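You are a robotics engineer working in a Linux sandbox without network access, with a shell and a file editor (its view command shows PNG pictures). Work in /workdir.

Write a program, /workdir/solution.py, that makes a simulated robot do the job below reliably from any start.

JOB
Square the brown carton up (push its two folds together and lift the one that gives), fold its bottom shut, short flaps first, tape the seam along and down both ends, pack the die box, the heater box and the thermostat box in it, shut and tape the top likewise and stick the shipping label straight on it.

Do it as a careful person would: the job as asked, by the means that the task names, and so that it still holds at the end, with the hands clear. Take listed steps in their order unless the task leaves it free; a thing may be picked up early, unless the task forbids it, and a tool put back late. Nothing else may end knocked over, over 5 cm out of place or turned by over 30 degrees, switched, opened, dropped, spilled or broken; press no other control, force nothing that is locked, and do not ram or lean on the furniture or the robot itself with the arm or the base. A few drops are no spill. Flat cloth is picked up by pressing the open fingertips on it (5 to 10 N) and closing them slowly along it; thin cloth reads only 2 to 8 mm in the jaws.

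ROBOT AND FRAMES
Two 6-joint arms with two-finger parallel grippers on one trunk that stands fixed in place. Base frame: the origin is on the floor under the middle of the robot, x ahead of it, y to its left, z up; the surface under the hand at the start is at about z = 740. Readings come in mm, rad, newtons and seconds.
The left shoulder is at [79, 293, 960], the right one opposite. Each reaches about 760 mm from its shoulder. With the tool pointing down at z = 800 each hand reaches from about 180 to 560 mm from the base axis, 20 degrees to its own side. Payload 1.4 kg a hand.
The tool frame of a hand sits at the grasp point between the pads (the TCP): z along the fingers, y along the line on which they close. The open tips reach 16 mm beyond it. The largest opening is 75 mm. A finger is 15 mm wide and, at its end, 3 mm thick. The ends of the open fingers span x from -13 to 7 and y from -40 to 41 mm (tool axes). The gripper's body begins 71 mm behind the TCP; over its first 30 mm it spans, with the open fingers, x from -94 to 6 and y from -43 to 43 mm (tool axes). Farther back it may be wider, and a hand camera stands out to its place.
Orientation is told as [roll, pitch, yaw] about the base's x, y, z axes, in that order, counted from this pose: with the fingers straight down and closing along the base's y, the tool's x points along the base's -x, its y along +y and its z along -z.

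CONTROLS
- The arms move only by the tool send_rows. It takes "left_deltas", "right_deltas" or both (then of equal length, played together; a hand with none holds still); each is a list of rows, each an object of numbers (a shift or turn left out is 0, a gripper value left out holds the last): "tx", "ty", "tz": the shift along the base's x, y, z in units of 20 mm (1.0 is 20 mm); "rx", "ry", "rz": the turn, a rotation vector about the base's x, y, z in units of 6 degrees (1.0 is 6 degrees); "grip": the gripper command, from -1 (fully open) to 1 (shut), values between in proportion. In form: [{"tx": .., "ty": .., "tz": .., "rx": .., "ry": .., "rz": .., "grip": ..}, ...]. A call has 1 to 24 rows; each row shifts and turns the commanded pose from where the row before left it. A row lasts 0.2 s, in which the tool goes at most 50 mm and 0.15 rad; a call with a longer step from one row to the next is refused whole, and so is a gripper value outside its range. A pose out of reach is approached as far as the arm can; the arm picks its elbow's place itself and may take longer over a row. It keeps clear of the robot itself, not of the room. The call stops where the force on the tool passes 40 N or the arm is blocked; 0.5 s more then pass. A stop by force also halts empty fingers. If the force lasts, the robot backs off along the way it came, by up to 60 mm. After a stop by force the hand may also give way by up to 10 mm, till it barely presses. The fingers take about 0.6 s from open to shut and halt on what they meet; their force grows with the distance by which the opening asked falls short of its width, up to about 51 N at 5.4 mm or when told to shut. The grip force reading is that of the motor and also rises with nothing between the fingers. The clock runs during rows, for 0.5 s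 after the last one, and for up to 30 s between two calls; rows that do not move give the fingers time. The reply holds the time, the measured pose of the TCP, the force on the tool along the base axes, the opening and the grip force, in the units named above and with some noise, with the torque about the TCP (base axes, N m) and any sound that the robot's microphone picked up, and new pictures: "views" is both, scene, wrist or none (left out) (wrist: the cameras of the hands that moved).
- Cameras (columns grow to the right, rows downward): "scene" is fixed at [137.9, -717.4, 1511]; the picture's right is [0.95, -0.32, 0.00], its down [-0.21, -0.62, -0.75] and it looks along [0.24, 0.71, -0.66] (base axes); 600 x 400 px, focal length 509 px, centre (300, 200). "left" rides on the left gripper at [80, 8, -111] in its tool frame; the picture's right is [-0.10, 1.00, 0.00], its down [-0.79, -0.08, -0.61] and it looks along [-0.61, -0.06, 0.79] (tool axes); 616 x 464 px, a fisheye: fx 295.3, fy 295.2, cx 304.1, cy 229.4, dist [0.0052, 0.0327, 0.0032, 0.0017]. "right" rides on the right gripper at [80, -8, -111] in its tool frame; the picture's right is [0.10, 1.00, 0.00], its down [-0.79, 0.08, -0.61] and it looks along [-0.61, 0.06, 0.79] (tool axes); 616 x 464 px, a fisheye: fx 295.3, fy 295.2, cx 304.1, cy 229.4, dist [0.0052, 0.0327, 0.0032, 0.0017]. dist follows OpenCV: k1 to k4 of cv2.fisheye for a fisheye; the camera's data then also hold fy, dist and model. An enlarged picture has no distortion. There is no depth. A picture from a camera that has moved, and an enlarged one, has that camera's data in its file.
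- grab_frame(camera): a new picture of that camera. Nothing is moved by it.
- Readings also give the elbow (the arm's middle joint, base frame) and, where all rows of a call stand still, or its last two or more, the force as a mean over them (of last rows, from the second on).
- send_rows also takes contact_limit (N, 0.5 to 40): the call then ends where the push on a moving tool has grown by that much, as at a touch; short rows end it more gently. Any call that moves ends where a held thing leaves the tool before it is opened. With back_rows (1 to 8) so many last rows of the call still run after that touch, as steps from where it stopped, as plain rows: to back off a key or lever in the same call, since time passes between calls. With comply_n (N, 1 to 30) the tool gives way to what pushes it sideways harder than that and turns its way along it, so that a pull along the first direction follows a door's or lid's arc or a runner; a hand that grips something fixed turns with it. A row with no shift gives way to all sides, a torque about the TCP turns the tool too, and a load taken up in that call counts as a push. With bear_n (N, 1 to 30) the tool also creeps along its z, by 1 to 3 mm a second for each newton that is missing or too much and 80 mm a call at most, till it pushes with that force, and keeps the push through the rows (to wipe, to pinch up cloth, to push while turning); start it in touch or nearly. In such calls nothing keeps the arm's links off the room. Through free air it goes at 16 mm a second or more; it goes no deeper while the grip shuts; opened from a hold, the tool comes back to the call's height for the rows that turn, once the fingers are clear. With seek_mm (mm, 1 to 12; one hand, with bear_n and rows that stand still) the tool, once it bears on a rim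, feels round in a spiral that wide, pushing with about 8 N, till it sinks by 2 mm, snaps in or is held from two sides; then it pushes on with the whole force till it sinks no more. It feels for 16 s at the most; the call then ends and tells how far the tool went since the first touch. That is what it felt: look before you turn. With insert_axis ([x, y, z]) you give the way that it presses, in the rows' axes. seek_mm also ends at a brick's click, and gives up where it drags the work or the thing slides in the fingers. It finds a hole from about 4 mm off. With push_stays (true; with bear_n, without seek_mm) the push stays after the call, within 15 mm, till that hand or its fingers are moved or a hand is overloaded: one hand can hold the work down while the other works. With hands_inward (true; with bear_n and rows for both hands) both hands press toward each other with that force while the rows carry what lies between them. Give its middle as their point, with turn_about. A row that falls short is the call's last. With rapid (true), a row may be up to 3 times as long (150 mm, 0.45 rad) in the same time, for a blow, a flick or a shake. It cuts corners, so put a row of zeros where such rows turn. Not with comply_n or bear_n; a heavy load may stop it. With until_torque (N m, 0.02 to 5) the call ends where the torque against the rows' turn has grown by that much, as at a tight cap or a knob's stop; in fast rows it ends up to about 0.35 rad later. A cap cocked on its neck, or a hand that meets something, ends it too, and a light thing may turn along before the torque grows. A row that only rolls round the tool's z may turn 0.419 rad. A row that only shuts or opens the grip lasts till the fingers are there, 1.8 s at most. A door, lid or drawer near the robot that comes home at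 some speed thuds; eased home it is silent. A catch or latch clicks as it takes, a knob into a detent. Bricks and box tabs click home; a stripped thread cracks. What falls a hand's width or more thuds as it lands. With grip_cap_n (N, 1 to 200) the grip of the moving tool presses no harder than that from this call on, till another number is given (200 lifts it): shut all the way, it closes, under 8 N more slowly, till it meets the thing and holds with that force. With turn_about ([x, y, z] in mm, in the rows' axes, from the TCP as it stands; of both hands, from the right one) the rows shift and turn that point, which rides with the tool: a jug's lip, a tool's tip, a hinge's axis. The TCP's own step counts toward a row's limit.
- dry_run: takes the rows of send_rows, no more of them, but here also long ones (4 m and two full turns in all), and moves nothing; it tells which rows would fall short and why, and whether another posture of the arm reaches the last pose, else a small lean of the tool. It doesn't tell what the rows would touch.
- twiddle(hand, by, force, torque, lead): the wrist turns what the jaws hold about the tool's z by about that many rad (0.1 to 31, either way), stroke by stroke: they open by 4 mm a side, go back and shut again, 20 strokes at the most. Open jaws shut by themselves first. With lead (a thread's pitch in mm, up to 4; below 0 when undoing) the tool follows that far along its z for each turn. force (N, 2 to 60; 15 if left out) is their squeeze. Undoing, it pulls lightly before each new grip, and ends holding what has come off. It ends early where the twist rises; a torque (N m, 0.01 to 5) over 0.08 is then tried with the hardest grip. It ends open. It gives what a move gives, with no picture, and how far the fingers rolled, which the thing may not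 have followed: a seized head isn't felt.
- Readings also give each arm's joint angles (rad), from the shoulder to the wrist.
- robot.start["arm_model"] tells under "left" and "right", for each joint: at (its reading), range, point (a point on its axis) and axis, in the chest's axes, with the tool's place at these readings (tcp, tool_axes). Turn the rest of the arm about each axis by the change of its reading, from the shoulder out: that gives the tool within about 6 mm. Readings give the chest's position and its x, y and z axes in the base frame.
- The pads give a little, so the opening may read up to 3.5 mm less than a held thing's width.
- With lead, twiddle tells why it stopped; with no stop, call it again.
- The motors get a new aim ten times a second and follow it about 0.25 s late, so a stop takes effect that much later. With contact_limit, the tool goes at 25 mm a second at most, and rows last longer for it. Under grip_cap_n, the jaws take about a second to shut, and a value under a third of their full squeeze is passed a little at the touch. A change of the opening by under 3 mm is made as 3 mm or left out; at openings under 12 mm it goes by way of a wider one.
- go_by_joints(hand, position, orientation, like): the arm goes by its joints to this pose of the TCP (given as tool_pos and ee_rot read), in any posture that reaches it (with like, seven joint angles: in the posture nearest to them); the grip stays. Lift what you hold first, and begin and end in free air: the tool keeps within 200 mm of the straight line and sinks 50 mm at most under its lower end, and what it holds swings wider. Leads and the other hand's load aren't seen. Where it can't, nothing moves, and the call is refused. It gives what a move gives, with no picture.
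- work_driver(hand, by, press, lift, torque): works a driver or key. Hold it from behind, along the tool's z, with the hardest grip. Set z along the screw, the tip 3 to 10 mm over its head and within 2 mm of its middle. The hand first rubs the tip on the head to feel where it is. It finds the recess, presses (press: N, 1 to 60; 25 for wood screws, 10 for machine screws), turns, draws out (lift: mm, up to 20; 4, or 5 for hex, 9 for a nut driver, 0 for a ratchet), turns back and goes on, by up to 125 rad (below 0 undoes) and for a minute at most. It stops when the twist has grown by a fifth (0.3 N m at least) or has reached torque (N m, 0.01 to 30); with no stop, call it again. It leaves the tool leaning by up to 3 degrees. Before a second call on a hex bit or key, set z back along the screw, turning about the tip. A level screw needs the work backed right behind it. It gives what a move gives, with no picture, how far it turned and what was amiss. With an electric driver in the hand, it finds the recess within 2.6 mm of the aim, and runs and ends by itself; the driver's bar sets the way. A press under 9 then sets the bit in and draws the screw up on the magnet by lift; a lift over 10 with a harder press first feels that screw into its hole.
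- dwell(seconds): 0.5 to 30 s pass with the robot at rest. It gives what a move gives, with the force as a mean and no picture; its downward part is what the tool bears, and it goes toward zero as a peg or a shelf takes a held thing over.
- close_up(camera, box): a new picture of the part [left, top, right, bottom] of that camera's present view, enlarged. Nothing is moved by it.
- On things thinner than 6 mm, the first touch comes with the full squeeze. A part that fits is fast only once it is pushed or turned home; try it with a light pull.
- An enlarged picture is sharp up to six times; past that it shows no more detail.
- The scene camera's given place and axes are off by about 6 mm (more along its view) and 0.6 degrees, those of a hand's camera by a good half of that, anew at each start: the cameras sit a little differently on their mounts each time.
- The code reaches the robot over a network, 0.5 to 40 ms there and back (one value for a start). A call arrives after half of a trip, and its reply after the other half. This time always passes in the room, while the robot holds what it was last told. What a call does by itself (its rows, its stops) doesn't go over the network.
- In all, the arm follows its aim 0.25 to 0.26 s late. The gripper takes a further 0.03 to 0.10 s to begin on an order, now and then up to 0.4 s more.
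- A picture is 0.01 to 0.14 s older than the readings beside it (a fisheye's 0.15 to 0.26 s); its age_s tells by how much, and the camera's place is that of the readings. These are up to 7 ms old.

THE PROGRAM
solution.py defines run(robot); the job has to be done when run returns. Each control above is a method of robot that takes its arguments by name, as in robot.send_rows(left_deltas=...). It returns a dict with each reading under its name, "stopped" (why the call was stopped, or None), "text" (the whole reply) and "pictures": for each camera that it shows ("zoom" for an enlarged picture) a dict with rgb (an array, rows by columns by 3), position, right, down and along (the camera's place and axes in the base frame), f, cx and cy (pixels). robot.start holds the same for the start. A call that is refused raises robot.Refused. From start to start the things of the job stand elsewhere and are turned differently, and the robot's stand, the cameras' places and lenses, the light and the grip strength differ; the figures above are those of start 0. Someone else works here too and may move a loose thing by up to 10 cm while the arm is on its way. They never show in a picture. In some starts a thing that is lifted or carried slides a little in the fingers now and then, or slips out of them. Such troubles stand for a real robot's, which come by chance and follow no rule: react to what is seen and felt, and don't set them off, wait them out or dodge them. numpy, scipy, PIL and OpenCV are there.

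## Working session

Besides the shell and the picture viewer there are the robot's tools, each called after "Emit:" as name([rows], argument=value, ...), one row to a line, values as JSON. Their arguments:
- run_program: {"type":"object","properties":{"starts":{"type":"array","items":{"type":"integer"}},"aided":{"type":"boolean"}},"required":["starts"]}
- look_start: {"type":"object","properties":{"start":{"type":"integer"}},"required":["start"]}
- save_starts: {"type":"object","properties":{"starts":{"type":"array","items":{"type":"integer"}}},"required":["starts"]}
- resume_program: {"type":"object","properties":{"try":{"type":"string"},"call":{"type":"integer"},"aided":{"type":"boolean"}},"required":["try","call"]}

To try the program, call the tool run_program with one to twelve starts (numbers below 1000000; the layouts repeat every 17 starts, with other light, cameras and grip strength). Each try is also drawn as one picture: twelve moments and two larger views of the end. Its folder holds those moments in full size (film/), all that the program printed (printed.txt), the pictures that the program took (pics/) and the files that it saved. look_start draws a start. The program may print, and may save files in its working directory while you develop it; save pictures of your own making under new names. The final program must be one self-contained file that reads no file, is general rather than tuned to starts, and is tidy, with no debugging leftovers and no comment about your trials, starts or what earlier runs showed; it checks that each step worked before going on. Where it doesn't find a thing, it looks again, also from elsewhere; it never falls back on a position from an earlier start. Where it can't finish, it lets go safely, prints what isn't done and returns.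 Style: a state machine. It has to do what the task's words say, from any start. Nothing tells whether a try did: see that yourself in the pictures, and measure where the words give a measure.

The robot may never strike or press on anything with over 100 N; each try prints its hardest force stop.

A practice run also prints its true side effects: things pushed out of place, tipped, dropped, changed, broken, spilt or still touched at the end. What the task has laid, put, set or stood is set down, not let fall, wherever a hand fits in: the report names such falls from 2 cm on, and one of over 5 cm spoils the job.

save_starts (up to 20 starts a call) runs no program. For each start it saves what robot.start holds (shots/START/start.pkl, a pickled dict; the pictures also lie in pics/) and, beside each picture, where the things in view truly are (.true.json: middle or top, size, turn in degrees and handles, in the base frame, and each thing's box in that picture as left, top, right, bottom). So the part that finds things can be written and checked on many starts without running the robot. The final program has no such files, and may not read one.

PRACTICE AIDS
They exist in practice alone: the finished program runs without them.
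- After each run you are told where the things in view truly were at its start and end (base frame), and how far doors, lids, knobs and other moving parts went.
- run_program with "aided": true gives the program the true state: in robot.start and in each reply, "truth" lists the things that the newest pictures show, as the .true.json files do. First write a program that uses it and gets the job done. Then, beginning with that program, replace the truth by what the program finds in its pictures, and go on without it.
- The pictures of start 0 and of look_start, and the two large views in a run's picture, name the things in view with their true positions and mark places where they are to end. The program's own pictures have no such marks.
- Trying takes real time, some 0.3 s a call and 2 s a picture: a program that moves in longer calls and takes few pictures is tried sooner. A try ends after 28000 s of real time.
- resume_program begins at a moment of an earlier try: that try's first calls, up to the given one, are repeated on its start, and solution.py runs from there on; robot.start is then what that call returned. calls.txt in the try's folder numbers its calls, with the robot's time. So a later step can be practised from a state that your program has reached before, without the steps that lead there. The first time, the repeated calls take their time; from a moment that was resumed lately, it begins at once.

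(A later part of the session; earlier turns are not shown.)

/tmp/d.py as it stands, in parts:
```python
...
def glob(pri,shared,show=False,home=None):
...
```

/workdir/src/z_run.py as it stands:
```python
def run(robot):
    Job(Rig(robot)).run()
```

```bash
cd /workdir && sed -n 1,150p src/f_sight.py; sed -n 1,32p src/c_things.py; tail -12 runs/083_start12/log.txt | cut -c1-150; grep -n "held thing" -A14 runs/083_start12/log.txt | grep pic | cut -c1-40
```

```text
class Sight:
    """The cameras. They find the things, and their own errors and those of the arms.

    bias: the scene camera's shift and turn, then for each arm its joints' offsets, its shift and that of its camera."""
    REGION = V(150, -700), V(900, 480)
    FIRST = {LEFT: 6, RIGHT: 18}

    def __init__(self, rig, space):
        self.rig, self.space, self.things = rig, space, things_of_the_job()
        self.white = {camera: white_of(picture) for camera, picture in rig.now['pictures'].items()}
        root = np.diag([6, 6, 8, 0.01, 0.01, 0.01] + 2*[0.01, 0.012, 0.012, 0.05, 0.035, 0.035, 4, 4, 3, 4, 3, 5])
        for h, k in self.FIRST.items():
            root[k + 6:k + 9, k:k + 6] = -rig.arm[h].levers(rig.joints(h), TCP).T @ root[k:k + 6, k:k + 6]
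        self.prior = self.bias, self.spread = np.zeros(len(root)), root @ root.T
        self.views = [self.view(camera, rig.now['pictures'][camera], True) for camera in ('scene', *HANDS)]
        self.wide = self.views[0]

    def view(self, camera, picture, check_mount=False, bare=None):
        view = View(picture, self.white[camera], len(self.bias))
        if camera == 'scene':
            view.gain[:, :6] = np.eye(6)
        else:
            arm, q, k = self.rig.nominal[camera], self.rig.joints(camera), self.FIRST[camera]
            view.pivot, R = arm.pose(q)
            view.gain[:3, k + 9:k + 12] = R
            if check_mount:
                self.check_mount(view, R, self.rig.gap(camera))
            view.gain[:, k:k + 9] = np.block([[arm.levers(q, TCP).T, np.eye(3)], [arm.chain(q)[2].T, np.zeros((3, 3))]])
            view.doubt = V(1.3, 1.3, 1.3, 0.006, 0.006, 0.006)
        view.error = view.gain @ self.bias
        for h in HANDS:
            centres, radii = self.rig.arm[h].spheres(self.rig.joints(h))
            shown = np.ones(len(radii), bool)
            shown[Arm.HAND_BALLS:-Arm.LINKS] = h != bare
            shown[Arm.PALM:Arm.HAND_BALLS] = shown[-Arm.LINKS:] = h != camera
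            view.hide(centres[shown], radii[shown] + 3)
        return view

    def check_mount(self, view, R, gap):
        """Learns how a hand's camera sits from where it shows the open fingers."""
        fingers = Thing([Block(view.pivot + R @ (side*gap/2*EY) - TABLE*EZ, (2, 2*side, 2), 'dark', R, FINGER) for side in (-1, 1)])
        fingers.doubt, view.doubt = np.zeros(3), V(0.5, 0.5, 0.5, 0, 0, 0)
        fit = Fit([view], [fingers], *self.prior, (10, 6, 3, 2, 1.5))
        if fit.match > 0.55:
            self.bias, self.prior = self.bias + fit.bias - self.prior[0], (fit.bias, fit.spread)

    def take(self, camera, points=None, **how):
        """A new picture; of the scene camera, enlarged round these points. What the hands hold is left out, but for a bare one."""
        if camera == 'scene' and points is not None:
            uv, size = self.wide.project(points, self.bias[:6]), V(*self.wide.grey.shape[::-1])
            half = np.clip(((np.ptp(uv, axis=0) + 70)/size).max(), 0.25, 1)*size/2
            middle = np.clip((uv.min(0) + uv.max(0))/2, half, size - half)
            if half[0] < 0.42*size[0]:
                box = [round(v) for v in (*middle - half, *middle + half)]
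                return self.view(camera, self.rig.call('close_up', camera=camera, box=box)['pictures']['zoom'], **how)
        return self.view(camera, self.rig.call('grab_frame', camera=camera)['pictures'][camera], **how)

    def search(self, view, name, low, high):
        """Seeks a thing between two corners of the table, and notes where and in which form it is."""
        thing, found = self.things[name], []
        before = thing.form, thing.x
        for thing.form, thing.x in thing.variants():
            view.error = view.gain @ self.bias
            starts = likely_states(view, thing, low, high, self.space.blocks([name]))
            for state, score in [start for start in starts if start[1] > 0.25] + [(thing.x, 0.5)]*(name in self.space.things):
                fit = Fit([view], [thing], self.bias, self.spread, (14, 8, 5, 3, 3), [state])
                if fit.match > 0.72 and fit.sight > thing.enough:
                    found.append((fit.match + 0.4*score + 0.2*fit.sight, thing.form, fit.states[0]))
        view.error, (thing.form, thing.x) = view.gain @ self.bias, before
        if found:
            _, thing.form, state = max(found, key=lambda option: option[0])
            thing.adopt(state)
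            self.space.things[name] = thing
        return bool(found)

    def calibrate(self, views, known, reach, trust):
        """Fits all the known things at once, and learns the errors from that."""
        things = list(self.space.things.values())
        fit = things and Fit(views, things, *known, reach, trust=trust, guess=self.bias)
        if not fit or fit.match < 0.7 or fit.matched < 25:
            return False
        self.bias, self.spread = fit.bias, fit.spread
        for h, k in self.FIRST.items():
            self.rig.arm[h].offset, self.rig.arm[h].shift = fit.bias[k:k + 6], fit.bias[k + 6:k + 9]
        for thing, state in zip(things, fit.states):
            thing.adopt(state)
        return True

    def gather(self, view):
        """Learns from a view, and seeks in it what is still missing."""
        if view.doubt.any() and not self.calibrate([view], (self.bias, 2*self.spread), (35, 25, 15, 8, 5), 8):
            return
        self.views.append(view)
        for name, thing in self.things.items():
            fit = name in self.space.things and Fit([view], [thing], self.bias, self.spread, (6, 3))
            if not fit or fit.match < 0.6 and fit.sight > thing.enough:
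                self.search(view, name, *self.REGION)
        self.calibrate(self.views, self.prior, (6, 3), 1)

    def survey(self):
        """Finds all the things, from the scene camera and from postures of the hands all over the table."""
        first, self.views = self.views, []
        self.gather(first[0])
        views = self.look_round(HANDS)
        self.gather(next(views))
        for view in first[1:]:
            self.gather(view)
        for look in (((400, 200, 890, 0, 10), (330, -170, 860, 30, 0)), ((380, -10, 860, 30, 10), (400, -450, 890, 0, 10)),
                     ((440, -60, 870, 20, 35), (330, -400, 860, -20, 20)), ((300, 220, 900, -10, 0), (400, -230, 860, 25, 30))):
            self.space.travel(**{h: self.space.posture(h, V(x, y, z), rot(EX, -roll*self.rig.arm[h].side) @ rot(EY, -pitch) @ DOWN)
                                 for h, (x, y, z, roll, pitch) in zip(HANDS, look)})
            for h in HANDS:
                self.gather(self.take(h, check_mount=True))
        while set(self.things) - set(self.space.things) and (view := next(views, None)):
            self.gather(view)
        missing = [name for name in self.things if name not in self.space.things]
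        if missing:
            raise Trouble(f"can't find the {' and the '.join(missing)}")
        if not self.calibrate(self.views, self.prior, (4, 3, 3), 1):
            raise Trouble("the pictures don't agree")
        self.turn_by_slots(self.things['carton'])
        self.find_leaflet()

    def find_leaflet(self):
        """The leaflet stands at the back and faces the robot; it is known by its drawings."""
        leaflet = Thing(LEAFLET, 90)
        leaflet.x[2] = -90
        leaflet.x, score = max((likely_states(view, leaflet, *self.REGION, self.space.blocks())[0] for view in self.views),
                               key=lambda found: found[1])
        if score > 0.45:
            self.space.things['leaflet'] = leaflet

    def turn_by_slots(self, carton):
        """The flat carton's heading runs from its short upper panel to its long one; the slots lie between them."""
        def darkness(side):
            lines = np.array([[(side*(u - 30), side*v, 10) for v in (*range(-112, -60, 6), *range(64, 116, 6))] for u in range(-8, 9)])
            total = 0
            for view in self.views:
                uv = view.project(carton.place + lines @ carton.axes.T)
                shade = (np.log(sample(view.grey, uv) + 0.05)*sample(view.whole, uv).min(0)).sum(1)
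                total += np.median(shade) - shade.min()
            return total
        carton.x[2] = wrap(carton.x[2] + 180*(darkness(-1) > darkness(1)))

    def peek(self, h, target, side):
        """Points a hand's camera at a place, from one side or the other."""
        arm = self.rig.arm[h]
        poses = [rz(heading(target - arm.base) + turn) @ rot(EX, roll) @ rot(EY, -pitch) @ DOWN
                 for pitch in (5, 20, 35, 50) for roll in (0, 20*side) for turn in (0, 35*side)]
        q, margin = (np.array(part) for part in zip(*(arm.solve(target - far*R[:, 2], R) for far in (170, 230) for R in poses)))
# ---------------------------------------------------------------- the things

class Block:
    """A box, or a cylinder about its third axis; its paint tells how it looks."""
    RING = np.array([(cosd(a), sind(a), z) for a in range(0, 360, 18) for z in (-1, 1)])

    def __init__(self, centre, size, paint=None, axes=np.eye(3), hull=CORNERS):
        self.centre, self.half, self.paint, self.axes, self.hull = V(*centre), V(*size)/2, paint, axes, hull

    def corners(self):
        return self.centre + (self.hull*self.half) @ self.axes.T

    def placed(self, p, R):
        return Block(p + R @ self.centre, 2*self.half, self.paint, R @ self.axes, self.hull)

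    def distance(self, points):
        d = np.abs((points - self.centre) @ self.axes)
        if self.hull is self.RING:
            d[..., 0], d[..., 1] = np.hypot(d[..., 0], d[..., 1]), 0
        d = d - self.half
        return np.linalg.norm(np.maximum(d, 0), axis=-1) + np.minimum(d.max(-1), 0)


class Thing:
    """Something that rests on the table. Its state x is its place, its heading and what else may vary, each with a doubt.

    Its form is a list of blocks; where that is in doubt, forms lists those it may have. It looks the same after a turn by period;
    enough is the share of its edges that a picture has to show."""

    def __init__(self, form, period=360, enough=0.5, doubt=(15, 15, 10), weight=2.4):
        self.form, self.forms, self.period, self.enough, self.weight = form, [], period, enough, weight
        self.doubt, self.x = V(*doubt), np.zeros(len(doubt))
[288] pic#90 left C[352,-172,861]y-44t90 fb=49 kb=49 lb=89 lw=87 rb=89
[289] t490 peek:1117<look_round:1126<seek:1149<locate:1 | l [365 369 933] e[ -4 0.4 -12.2] r1 F[ 3 0 -0] g0
[290] pic#91 left C[352,-172,861]y-44t90 fb=49 kb=49 lb=89 rb=89
[291] t493 peek:1117<look_round:1126<seek:1149<locate:1 | r [ 241 -448 946] e[ 1.9 -1.2 1.7] r1 F[ 3 -1 2] g0
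[292] pic#92 right C[352,-172,861]y-44t90 fb=49 kb=49 lb=89 rb=89
[293] t496 peek:1117<look_round:1126<seek:1149<locate:1 | r [ 456 -529 944] e[ 1.1 3.9 -1.2] r1 F[-4 2 -2] g0
[294] pic#93 right C[352,-172,861]y-44t90 fb=49 kb=49 lb=89 rb=89
[295] t500 peek:1117<look_round:1126<seek:1149<locate:1 | r [ 216 -220 947] e[2.9 3.4 2.3] r2 F[ 0 -0 2] g0
[296] pic#94 right C[352,-172,861]y-44t90 fb=49 kb=49 lb=89 lw=87 rb=89
   NOTFOUND tape gun x=[ 429. -510.   44.] err=?
TROUBLE can't find the tape gun ['tape_end:1876', 'locate:1156', 'expect:29']
=== tape_end call 296 t500
250-[210] pic#53 scene C[278,-66,861]y-7
253-[212] pic#54 left C[278,-66,861]y-76
254-[213] pic#55 right C[278,-66,861]y-7
```

```bash
cd /workdir && sed -n 150,227p src/f_sight.py; grep -n "held thing" -A40 runs/083_start12/log.txt | grep -E "pic|LOCATE|NOTF" | cut -c1-60 | head -14; sed -n 664,680p src/h_job.py; cat tools/sv.py | head -40
```

```text
        q, margin = (np.array(part) for part in zip(*(arm.solve(target - far*R[:, 2], R) for far in (170, 230) for R in poses)))
        worth = np.minimum(np.minimum(margin, self.space.room({h: q})), 20) - 0.1*np.arange(len(q))
        if worth.max() > 0:
            self.space.travel(**{h: q[np.argmax(worth)]})
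        return worth.max() > 0

    def look_round(self, free):
        """Views of the whole table: the scene camera's, then those of the free hands from here and there."""
        self.space.make_way(self.wide.eye, grid((250, 400, 550), range(-450, 301, 150), (TABLE,)), free)
        yield self.take('scene')
        for x, y in ((230, 130), (240, 300), (400, 150), (560, 250), (600, 20), (420, 380), (280, -480), (500, -560), (260, -200)):
            h = LEFT if y > -100 else RIGHT
            if h in free and self.peek(h, V(x, y, TABLE + 60), 1):
                yield self.take(h)

    def glances(self, points, free):
        """Ever more laborious views of these points; only the free hands are moved for them."""
        uv = self.wide.project(points, self.bias[:6])
        if ((uv > 0) & (uv < self.wide.grey.shape[::-1])).all(1).mean() > 0.6:
            if sum(self.space.hiding(h, self.rig.joints(h), self.wide.eye, points) for h in HANDS) < 0.3 or not free:
                yield self.take('scene', points)
            if free:
                self.space.make_way(self.wide.eye, points, free)
                yield self.take('scene', points)
        middle = points.mean(0)
        for h in sorted(free, key=lambda h: norm(middle - self.rig.arm[h].base)):
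            for side in (1, -1):
                if self.peek(h, middle, side):
                    yield self.take(h)

    def seek(self, name, free=HANDS):
        """Seeks a thing where it was last, then all over the table. Returns the view that shows it, or None."""
        thing = self.things[name]
        for views, region in ((self.glances(thing.corners(), free), (thing.x[:2] - 150, thing.x[:2] + 150)),
                              (self.look_round(free), self.REGION)):
            for view in views:
                if self.search(view, name, *region):
                    return view
        return None

    def locate(self, name):
        view = self.seek(name)
        expect(view, f"can't find the {name}")
        return view

    def check_hold(self, h, form, origin, axes, doubt, *cameras):
        """Where the thing in a hand truly is: its origin and axes, given as they should be; None if it doesn't show there."""
        thing = Held(form, origin, axes, *self.rig.pose(h), doubt)
        fit = Fit([self.take(camera, thing.corners(), bare=h) for camera in cameras], [thing], self.bias, self.spread)
        return thing.pose(fit.states[0]) if fit.match > 0.5 and fit.matched > 12 else None

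    def measure(self, view, thing):
        """The state of a thing that is about where it should be; None if it doesn't show there."""
        fit = Fit([view], [thing], self.bias, self.spread)
        return fit.states[0] if fit.match > 0.6 and fit.matched > 12 else None

    def shows(self, view, paint, points):
        """The share of those of these points in sight that have this paint."""
        uv = view.project(points)[None]
        seen = sample(view.whole, uv) > 0.9
        expect(seen.mean() > 0.5, 'the view is blocked')
        return float((sample(view.paint(paint), uv)[seen] > 0.4).mean())

    def recheck(self, name, *cameras, tolerance=14):
        """A last look before a thing is touched: is it still where it was?"""
        thing = self.things[name]
        views, fits = [self.take(camera, thing.corners()) for camera in cameras], []
        for thing.form in thing.forms or [thing.form]:
            fits.append((Fit(views, [thing], self.bias, self.spread, (18, 10, 6, 3, 3), trust=2), thing.form))
        fit, thing.form = max(fits, key=lambda option: option[0].match)
        expect(fit.match > 0.55 or fit.sight < 0.1, f'the {name} is no longer where it was')
        if fit.matched > 25:
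            before = thing.x
            thing.adopt(fit.states[0])
            expect(norm((thing.x - before)[:3]) < tolerance, f'the {name} has moved')
        return fit


250-[210] pic#53 scene C[278,-66,861]y-76t90 fb=49 kb=49 lb=
251-   LOCATE carton x=[346. -52. -76.  89.   0.   0.   0.  
253-[212] pic#54 left C[278,-66,861]y-76t90 fb=49 kb=49 lb=8
254-[213] pic#55 right C[278,-66,861]y-76t90 fb=49 kb=49 lb=
265-[223] pic#56 scene C[352,-172,861]y-44t90 fb=49 kb=49 lb
266-   LOCATE carton x=[ 401. -126.  -45.   88.    0.    0. 
268-[225] pic#57 right C[352,-172,861]y-44t90 fb=49 kb=49 lb
269-[226] pic#58 right C[352,-172,861]y-44t90 fb=49 kb=49 lb
271-[228] pic#59 scene C[352,-172,861]y-44t90 fb=49 kb=49 lb
273-[230] pic#60 left C[352,-172,861]y-44t90 fb=49 kb=49 lb=
275-[232] pic#61 left C[352,-172,861]y-44t90 fb=49 kb=49 lb=
277-[234] pic#62 left C[352,-172,861]y-44t90 fb=49 kb=49 lb=
279-[236] pic#63 left C[352,-172,861]y-44t90 fb=49 kb=49 lb=
281-[238] pic#64 left C[352,-172,861]y-44t90 fb=49 kb=49 lb=
        return 'return_gun'

    def return_gun(self):
        gun = self.things['tape gun']
        if self.gun_moved:
            self.sight.locate('tape gun')
            if norm(gun.x[:2] - self.gun_home[:2]) > 15 or abs(wrap(gun.x[2] - self.gun_home[2])) > 8:
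                self.move_gun(V(*self.gun_home[:2], gun.x[2] + wrap(self.gun_home[2] - gun.x[2])))
                return 'return_gun'
        self.gun_moved = False
        return 'withdraw'

    def withdraw(self):
        """Takes the hands clear of everything."""
        self.stand_aside(*HANDS)
        self.rig.move(**{h: Goal(gap=75) for h in HANDS}, hold=3, cap=200)
        return 'end'
# exec this; then job,view=shot('runs/064_start7',k); draw(view,blocks,out)
import glob, json, os
from PIL import Image
exec(''.join(open(f).read() for f in sorted(glob.glob('/workdir/src/[a-y]_*.py')))+open('/workdir/src/dev.py').read())
ROBOT=None
def pic(f):
    d=json.load(open(f[:-4]+'.json')); d['rgb']=np.array(Image.open(f).convert('RGB')); return d
def unpack(f):
    r=Up(io.BytesIO(zlib.decompress(open(f,'rb').read()))).load(); r[0].sight.wide.grey=np.zeros((400,600)); return r
def files(d): return [f for f in sorted(glob.glob(d+'/pics/*.png')) if not os.path.basename(f).startswith('000')]
def shot(d,k):
    job,cam,kw=unpack(f'{d}/sv_{k:03d}.pkl'); F=files(d); n=len(glob.glob(d+'/sv_*.pkl')); f=F[len(F)-n+k-1]
    return job,Sight0.view(job.sight,cam,pic(f),**kw)
def draw(view,blocks,out=None,paint=None):
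    im=np.clip(view.rgb*170,0,255) if paint is None else np.dstack([np.clip(view.paint(paint),0,1)*255]*3)
    im=(im*(0.55+0.45*view.whole[...,None])).astype(np.uint8).copy()
    o=view.outline(blocks) if blocks else None
    if o is not None:
        a,b,sh,n,p=o; uv=view.project(np.vstack([k.corners() for k in blocks])); at=uv[a]+sh[:,None]*(uv[b]-uv[a])
        off,clear,sight=view.edges(at,n,p,5)
        for q,f,c,s in zip(at,off,clear,sight): cv2.circle(im,(round(q[0]),round(q[1])),1,(0,255,0) if c>0.3 and abs(f)<2.5 else (255,0,0) if s else (0,120,255),-1)
    if out: Image.fromarray(im).save(out)
    return im
def sheet(ims,out='/tmp/m.png',cols=3,w=520):
    ims=[cv2.resize(i,(w,w*2//3),interpolation=cv2.INTER_AREA) for i in ims]; ims+=[0*ims[0]]*(-len(ims)%cols)
    Image.fromarray(np.vstack([np.hstack(ims[i:i+cols]) for i in range(0,len(ims),cols)])).save(out)
def log(*a): pass
```

```bash
cd /workdir && grep -n "pic#\(59\|6[0-9]\|7[0-2]\) " runs/083_start12/log.txt | cut -c1-32 | tr '\n' ' '; ls runs/083_start12/pics | sed -n '56,80p' | grep png | tr '\n' ' '; python3 - <<'EOF'
import glob
from PIL import Image
F=[f for f in sorted(glob.glob('/workdir/runs/083_start12/pics/*.png')) if not f.split('/')[-1].startswith('000')]
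ims=[Image.open(F[k-1]).convert('RGB').resize((520,380)) for k in (53,56,57,58,59,92)]
m=Image.new('RGB',(1560,760))
for i,im in enumerate(ims): m.paste(im,(i%3*520,i//3*380))
m.save('/tmp/m.png')
EOF
```

```text
271:[228] pic#59 scene C[352,-17 273:[230] pic#60 left C[352,-172 275:[232] pic#61 left C[352,-172 277:[234] pic#62 left C[352,-172 279:[236] pic#63 left C[352,-172 281:[238] pic#64 left C[352,-172 283:[240] pic#65 left C[352,-172 285:[242] pic#66 right C[352,-17 287:[244] pic#67 right C[352,-17 289:[246] pic#68 right C[352,-17 294:[248] pic#69 scene C[352,-17 297:[250] pic#70 right C[352,-17 298:[251] pic#71 right C[352,-17 300:[253] pic#72 scene C[352,-17 118_zoom.png 122_left.png 123_right.png 133_zoom.png 134_zoom.png 138_left.png 139_right.png 149_zoom.png 151_left.png 152_right.png 161_zoom.png 164_left.png 165_right.png 
```

View /tmp/m.png

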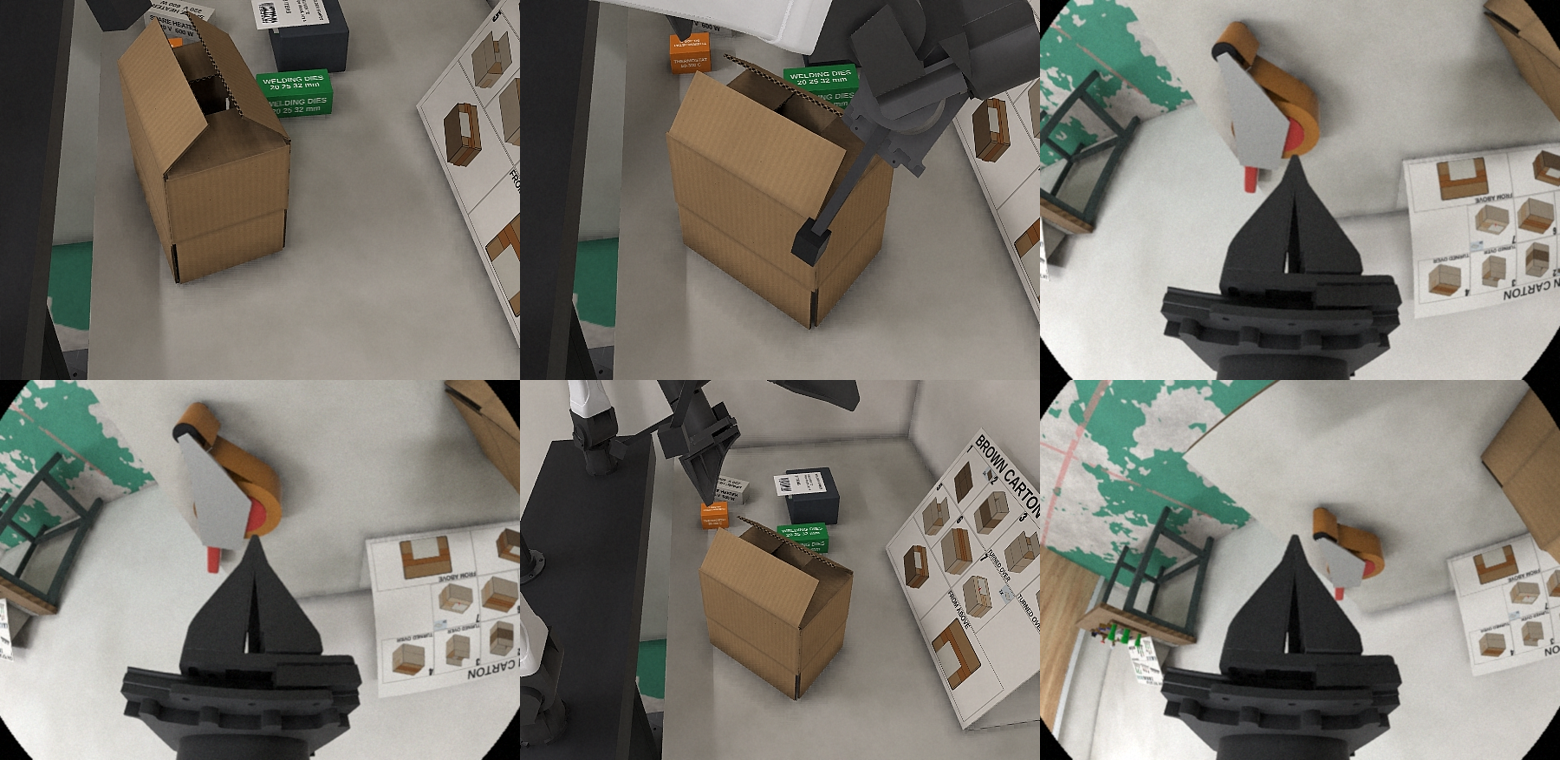

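```bash
cd /workdir && grep -n "def likely_states" -A42 src/e_see.py; grep -n "def paint" -A22 src/e_see.py; grep -n "def outline" -A32 src/e_see.py
```

```text
228:def likely_states(view, thing, low, high, covered, step=5):
229-    """States between two corners of the table in which a thing's paints show, with their scores; the best first."""
230-    x = thing.x*(np.arange(len(thing.x)) > 2)
231-    groups, charts, bare = marks_of(thing.blocks(x)), {}, view.bare(covered)
232-    pad = int(1.06*np.linalg.norm(thing.corners(x)*FLAT, axis=1).max())//step + 3
233-    xs, ys = (np.arange(low[k]//step - pad, high[k]//step + pad + 1)*step for k in range(2))
234-    cells, size = grid(xs, ys, (0,)).reshape(len(xs), len(ys), 3), (len(xs) - 2*pad, len(ys) - 2*pad)
235-    aim = view.eye + view.axes[2]*(view.eye[2] - TABLE)/max(0.3, -view.axes[2, 2])
236-    back = unit(view.eye - on_table(np.clip(aim[:2], low + 150, high - 150)))
237-
238-    def share(paint, points):
239-        total = np.zeros(size, np.float32)
240-        for i, j, z in np.round(points/V(step, step, 6)).astype(int) + (pad, pad, 0):
241-            if (paint, z) not in charts:
242-                charts[paint, z] = view.chart(paint, cells + 6*z*EZ, bare)
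243-            total += charts[paint, z][i:i + size[0], j:j + size[1]]
244-        return total/len(points)
245-
246-    def score(R):
247-        shares = [share(paint, inside @ R.T) for paint, inside, _ in groups]
248-        shares += [-share(paint, round_about(corners @ R.T, back)) for paint, _, corners in groups if paint != 'ink']
249-        return np.mean(shares, 0) + np.min(shares, 0)
250-    headings = thing.x[2] + np.arange(-thing.period/2, thing.period/2, 6 if pad > 25 else 12)
251-    scores, found = np.array([score(R) for R in turns(headings)]), []
252-    for _ in range(4):
253-        k, i, j = np.unravel_index(np.argmax(scores), scores.shape)
254-        found.append((np.concatenate([[xs[pad + i], ys[pad + j], headings[k]], x[3:]]), float(scores[k, i, j])))
255-        scores[np.abs(wrap(headings - headings[k], thing.period)) < 25, max(0, i - 6):i + 7, max(0, j - 6):j + 7] = -1
256-    return found
257-
258-
52:    def paint(self, name):
53-        """How much each pixel looks like this paint, from 0 to 1; pale is the brightness with the print taken out."""
54-        if name not in self.maps:
55-            if name in self.CHROMA:
56-                a, b, low, high = self.CHROMA[name]
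57-                share, off = self.chroma @ V(a, b)/(a*a + b*b), np.abs(self.chroma @ V(-b, a))/(a*a + b*b)
58-                image = ramp(share, low, high)*ramp(off/np.maximum(share, 0.5), 0.45, 0.25)
59-            elif name == 'dark':
60-                image = ramp(self.grey, 0.62, 0.42)*ramp(np.abs(self.chroma).sum(2), 0.4, 0.3)
61-            elif name == 'white':
62-                image = ramp(self.grey, 0.6, 0.95)
63-            elif name == 'pale':
64-                image = np.log(cv2.morphologyEx(self.grey, cv2.MORPH_CLOSE, disc(4)) + 0.05)/0.1
65-            else:
66-                colourless = cv2.erode((np.abs(cv2.blur(self.chroma, (5, 5))).sum(2) < 0.22).astype(np.float32), disc(3))
67-                image = ramp(self.paint('pale') - np.log(self.grey + 0.05)/0.1, 0.8, 2.5)*colourless
68-            self.maps[name] = image.astype(np.float32)
69-        return self.maps[name]
70-
71-    def visible(self, name):
72-        return self.shown*self.whole if name in self.CHROMA else self.whole
73-
74-    def local(self, points, error=None):
106:    def outline(self, blocks):
107-        """Points on the edges that should show: corners between which each lies, the share of the way, its paint."""
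108-        corners = [block.corners() for block in blocks]
109-        first = np.cumsum([0] + [len(c) for c in corners])
110-        uv, depth = self.project(np.vstack(corners)), self.local(np.vstack(corners))[:, 2]
111-        names = [block.paint != 'ink' and depth[first[k]:first[k + 1]].min() > 15 and block.paint for k, block in enumerate(blocks)]
112-        codes = np.zeros(self.grey.shape, np.float32)
113-        for k in np.argsort([-norm(c.max(0)*EZ + c.mean(0)*FLAT - self.eye) for c in corners]):
114-            if names[k]:
115-                fill(codes, uv[first[k]:first[k + 1]], names.index(names[k]) + 1)
116-        found = []
117-        for k, name in enumerate(names):
118-            if not name:
119-                continue
120-            hull = first[k] + cv2.convexHull(uv[first[k]:first[k + 1]].astype(np.float32), returnPoints=False)[:, 0]
121-            for a, b in zip(hull, np.roll(hull, -1)):
122-                n = min(60, round(norm(uv[b] - uv[a])/7))
123-                found += [(a, b, (i + 0.5)/n, names.index(name)) for i in range(n)]
124-        if not found:
125-            return None
126-        a, b, share, paint = map(np.array, zip(*found))
127-        way = unit(uv[b] - uv[a])
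128-        at, normal = uv[a] + share[:, None]*(uv[b] - uv[a]), way[:, ::-1]*V(1, -1)
129-        inner, outer = sample(codes, at[:, None] + V(-1.5, 3)[:, None]*normal[:, None]).T
130-        keep = (np.abs(inner - paint - 1) < 0.3) & (np.abs(outer - paint - 1) > 0.7) | (inner + outer == 0)
131-        return (a[keep], b[keep], share[keep], normal[keep], np.array(names, object)[paint[keep]]) if keep.any() else None
132-
133-    def edges(self, at, normal, paints, reach):
134-        """How far along its normal each edge is seen, how clearly, and whether its place is in sight.
135-
136-        An edge against something dark may be that of the robot; it counts only where it lies just right."""
137-        steps = np.arange(-reach - 3, reach + 4)
138-        grid = at[:, None] + steps[:, None]*normal[:, None]
```

```bash
cd /workdir; ls; wc -l src/*.py; cat mk.sh; ls runs | tail -20
```

```text
__pycache__
bak
dev
mk.sh
pics
runs
shots
solution.py
src
start0
tools
   114 src/a_geo.py
   291 src/b_arm.py
   181 src/c_things.py
   142 src/d_space.py
   114 src/dev.py
   258 src/e_see.py
   227 src/f_sight.py
   339 src/g_skill.py
   680 src/h_job.py
    12 src/survey.py
     2 src/z_run.py
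  2360 total
#!/bin/bash
# ./mk.sh [dev|final] ; CK=glob STOP=state X=extra.py
cd /workdir
cat src/[a-y]_*.py > solution.py
if [ "$1" = final ]; then cat src/z_run.py >> solution.py; else
cat src/dev.py >> solution.py
[ -n "$X" ] && cat $X >> solution.py
[ -n "$PY" ] && echo "$PY" >> solution.py
[ -n "$STOP" ] && echo "STOP='$STOP'" >> solution.py
if [ -n "$CK" ]; then f=$(ls $CK); echo "RESUME = '$(base64 -w0 $f)'" >> solution.py; echo $f; fi
fi
python3 -m py_compile solution.py
087_start16
088_start16
089_start15
089_start16
089_start6
089_start9
090_start16
091_start16
092_start16
093_start15
093_start16
093_start2
093_start9
094_start15
095_start12
095_start18
095_start7
095_start8
096_start8
097_start8
```

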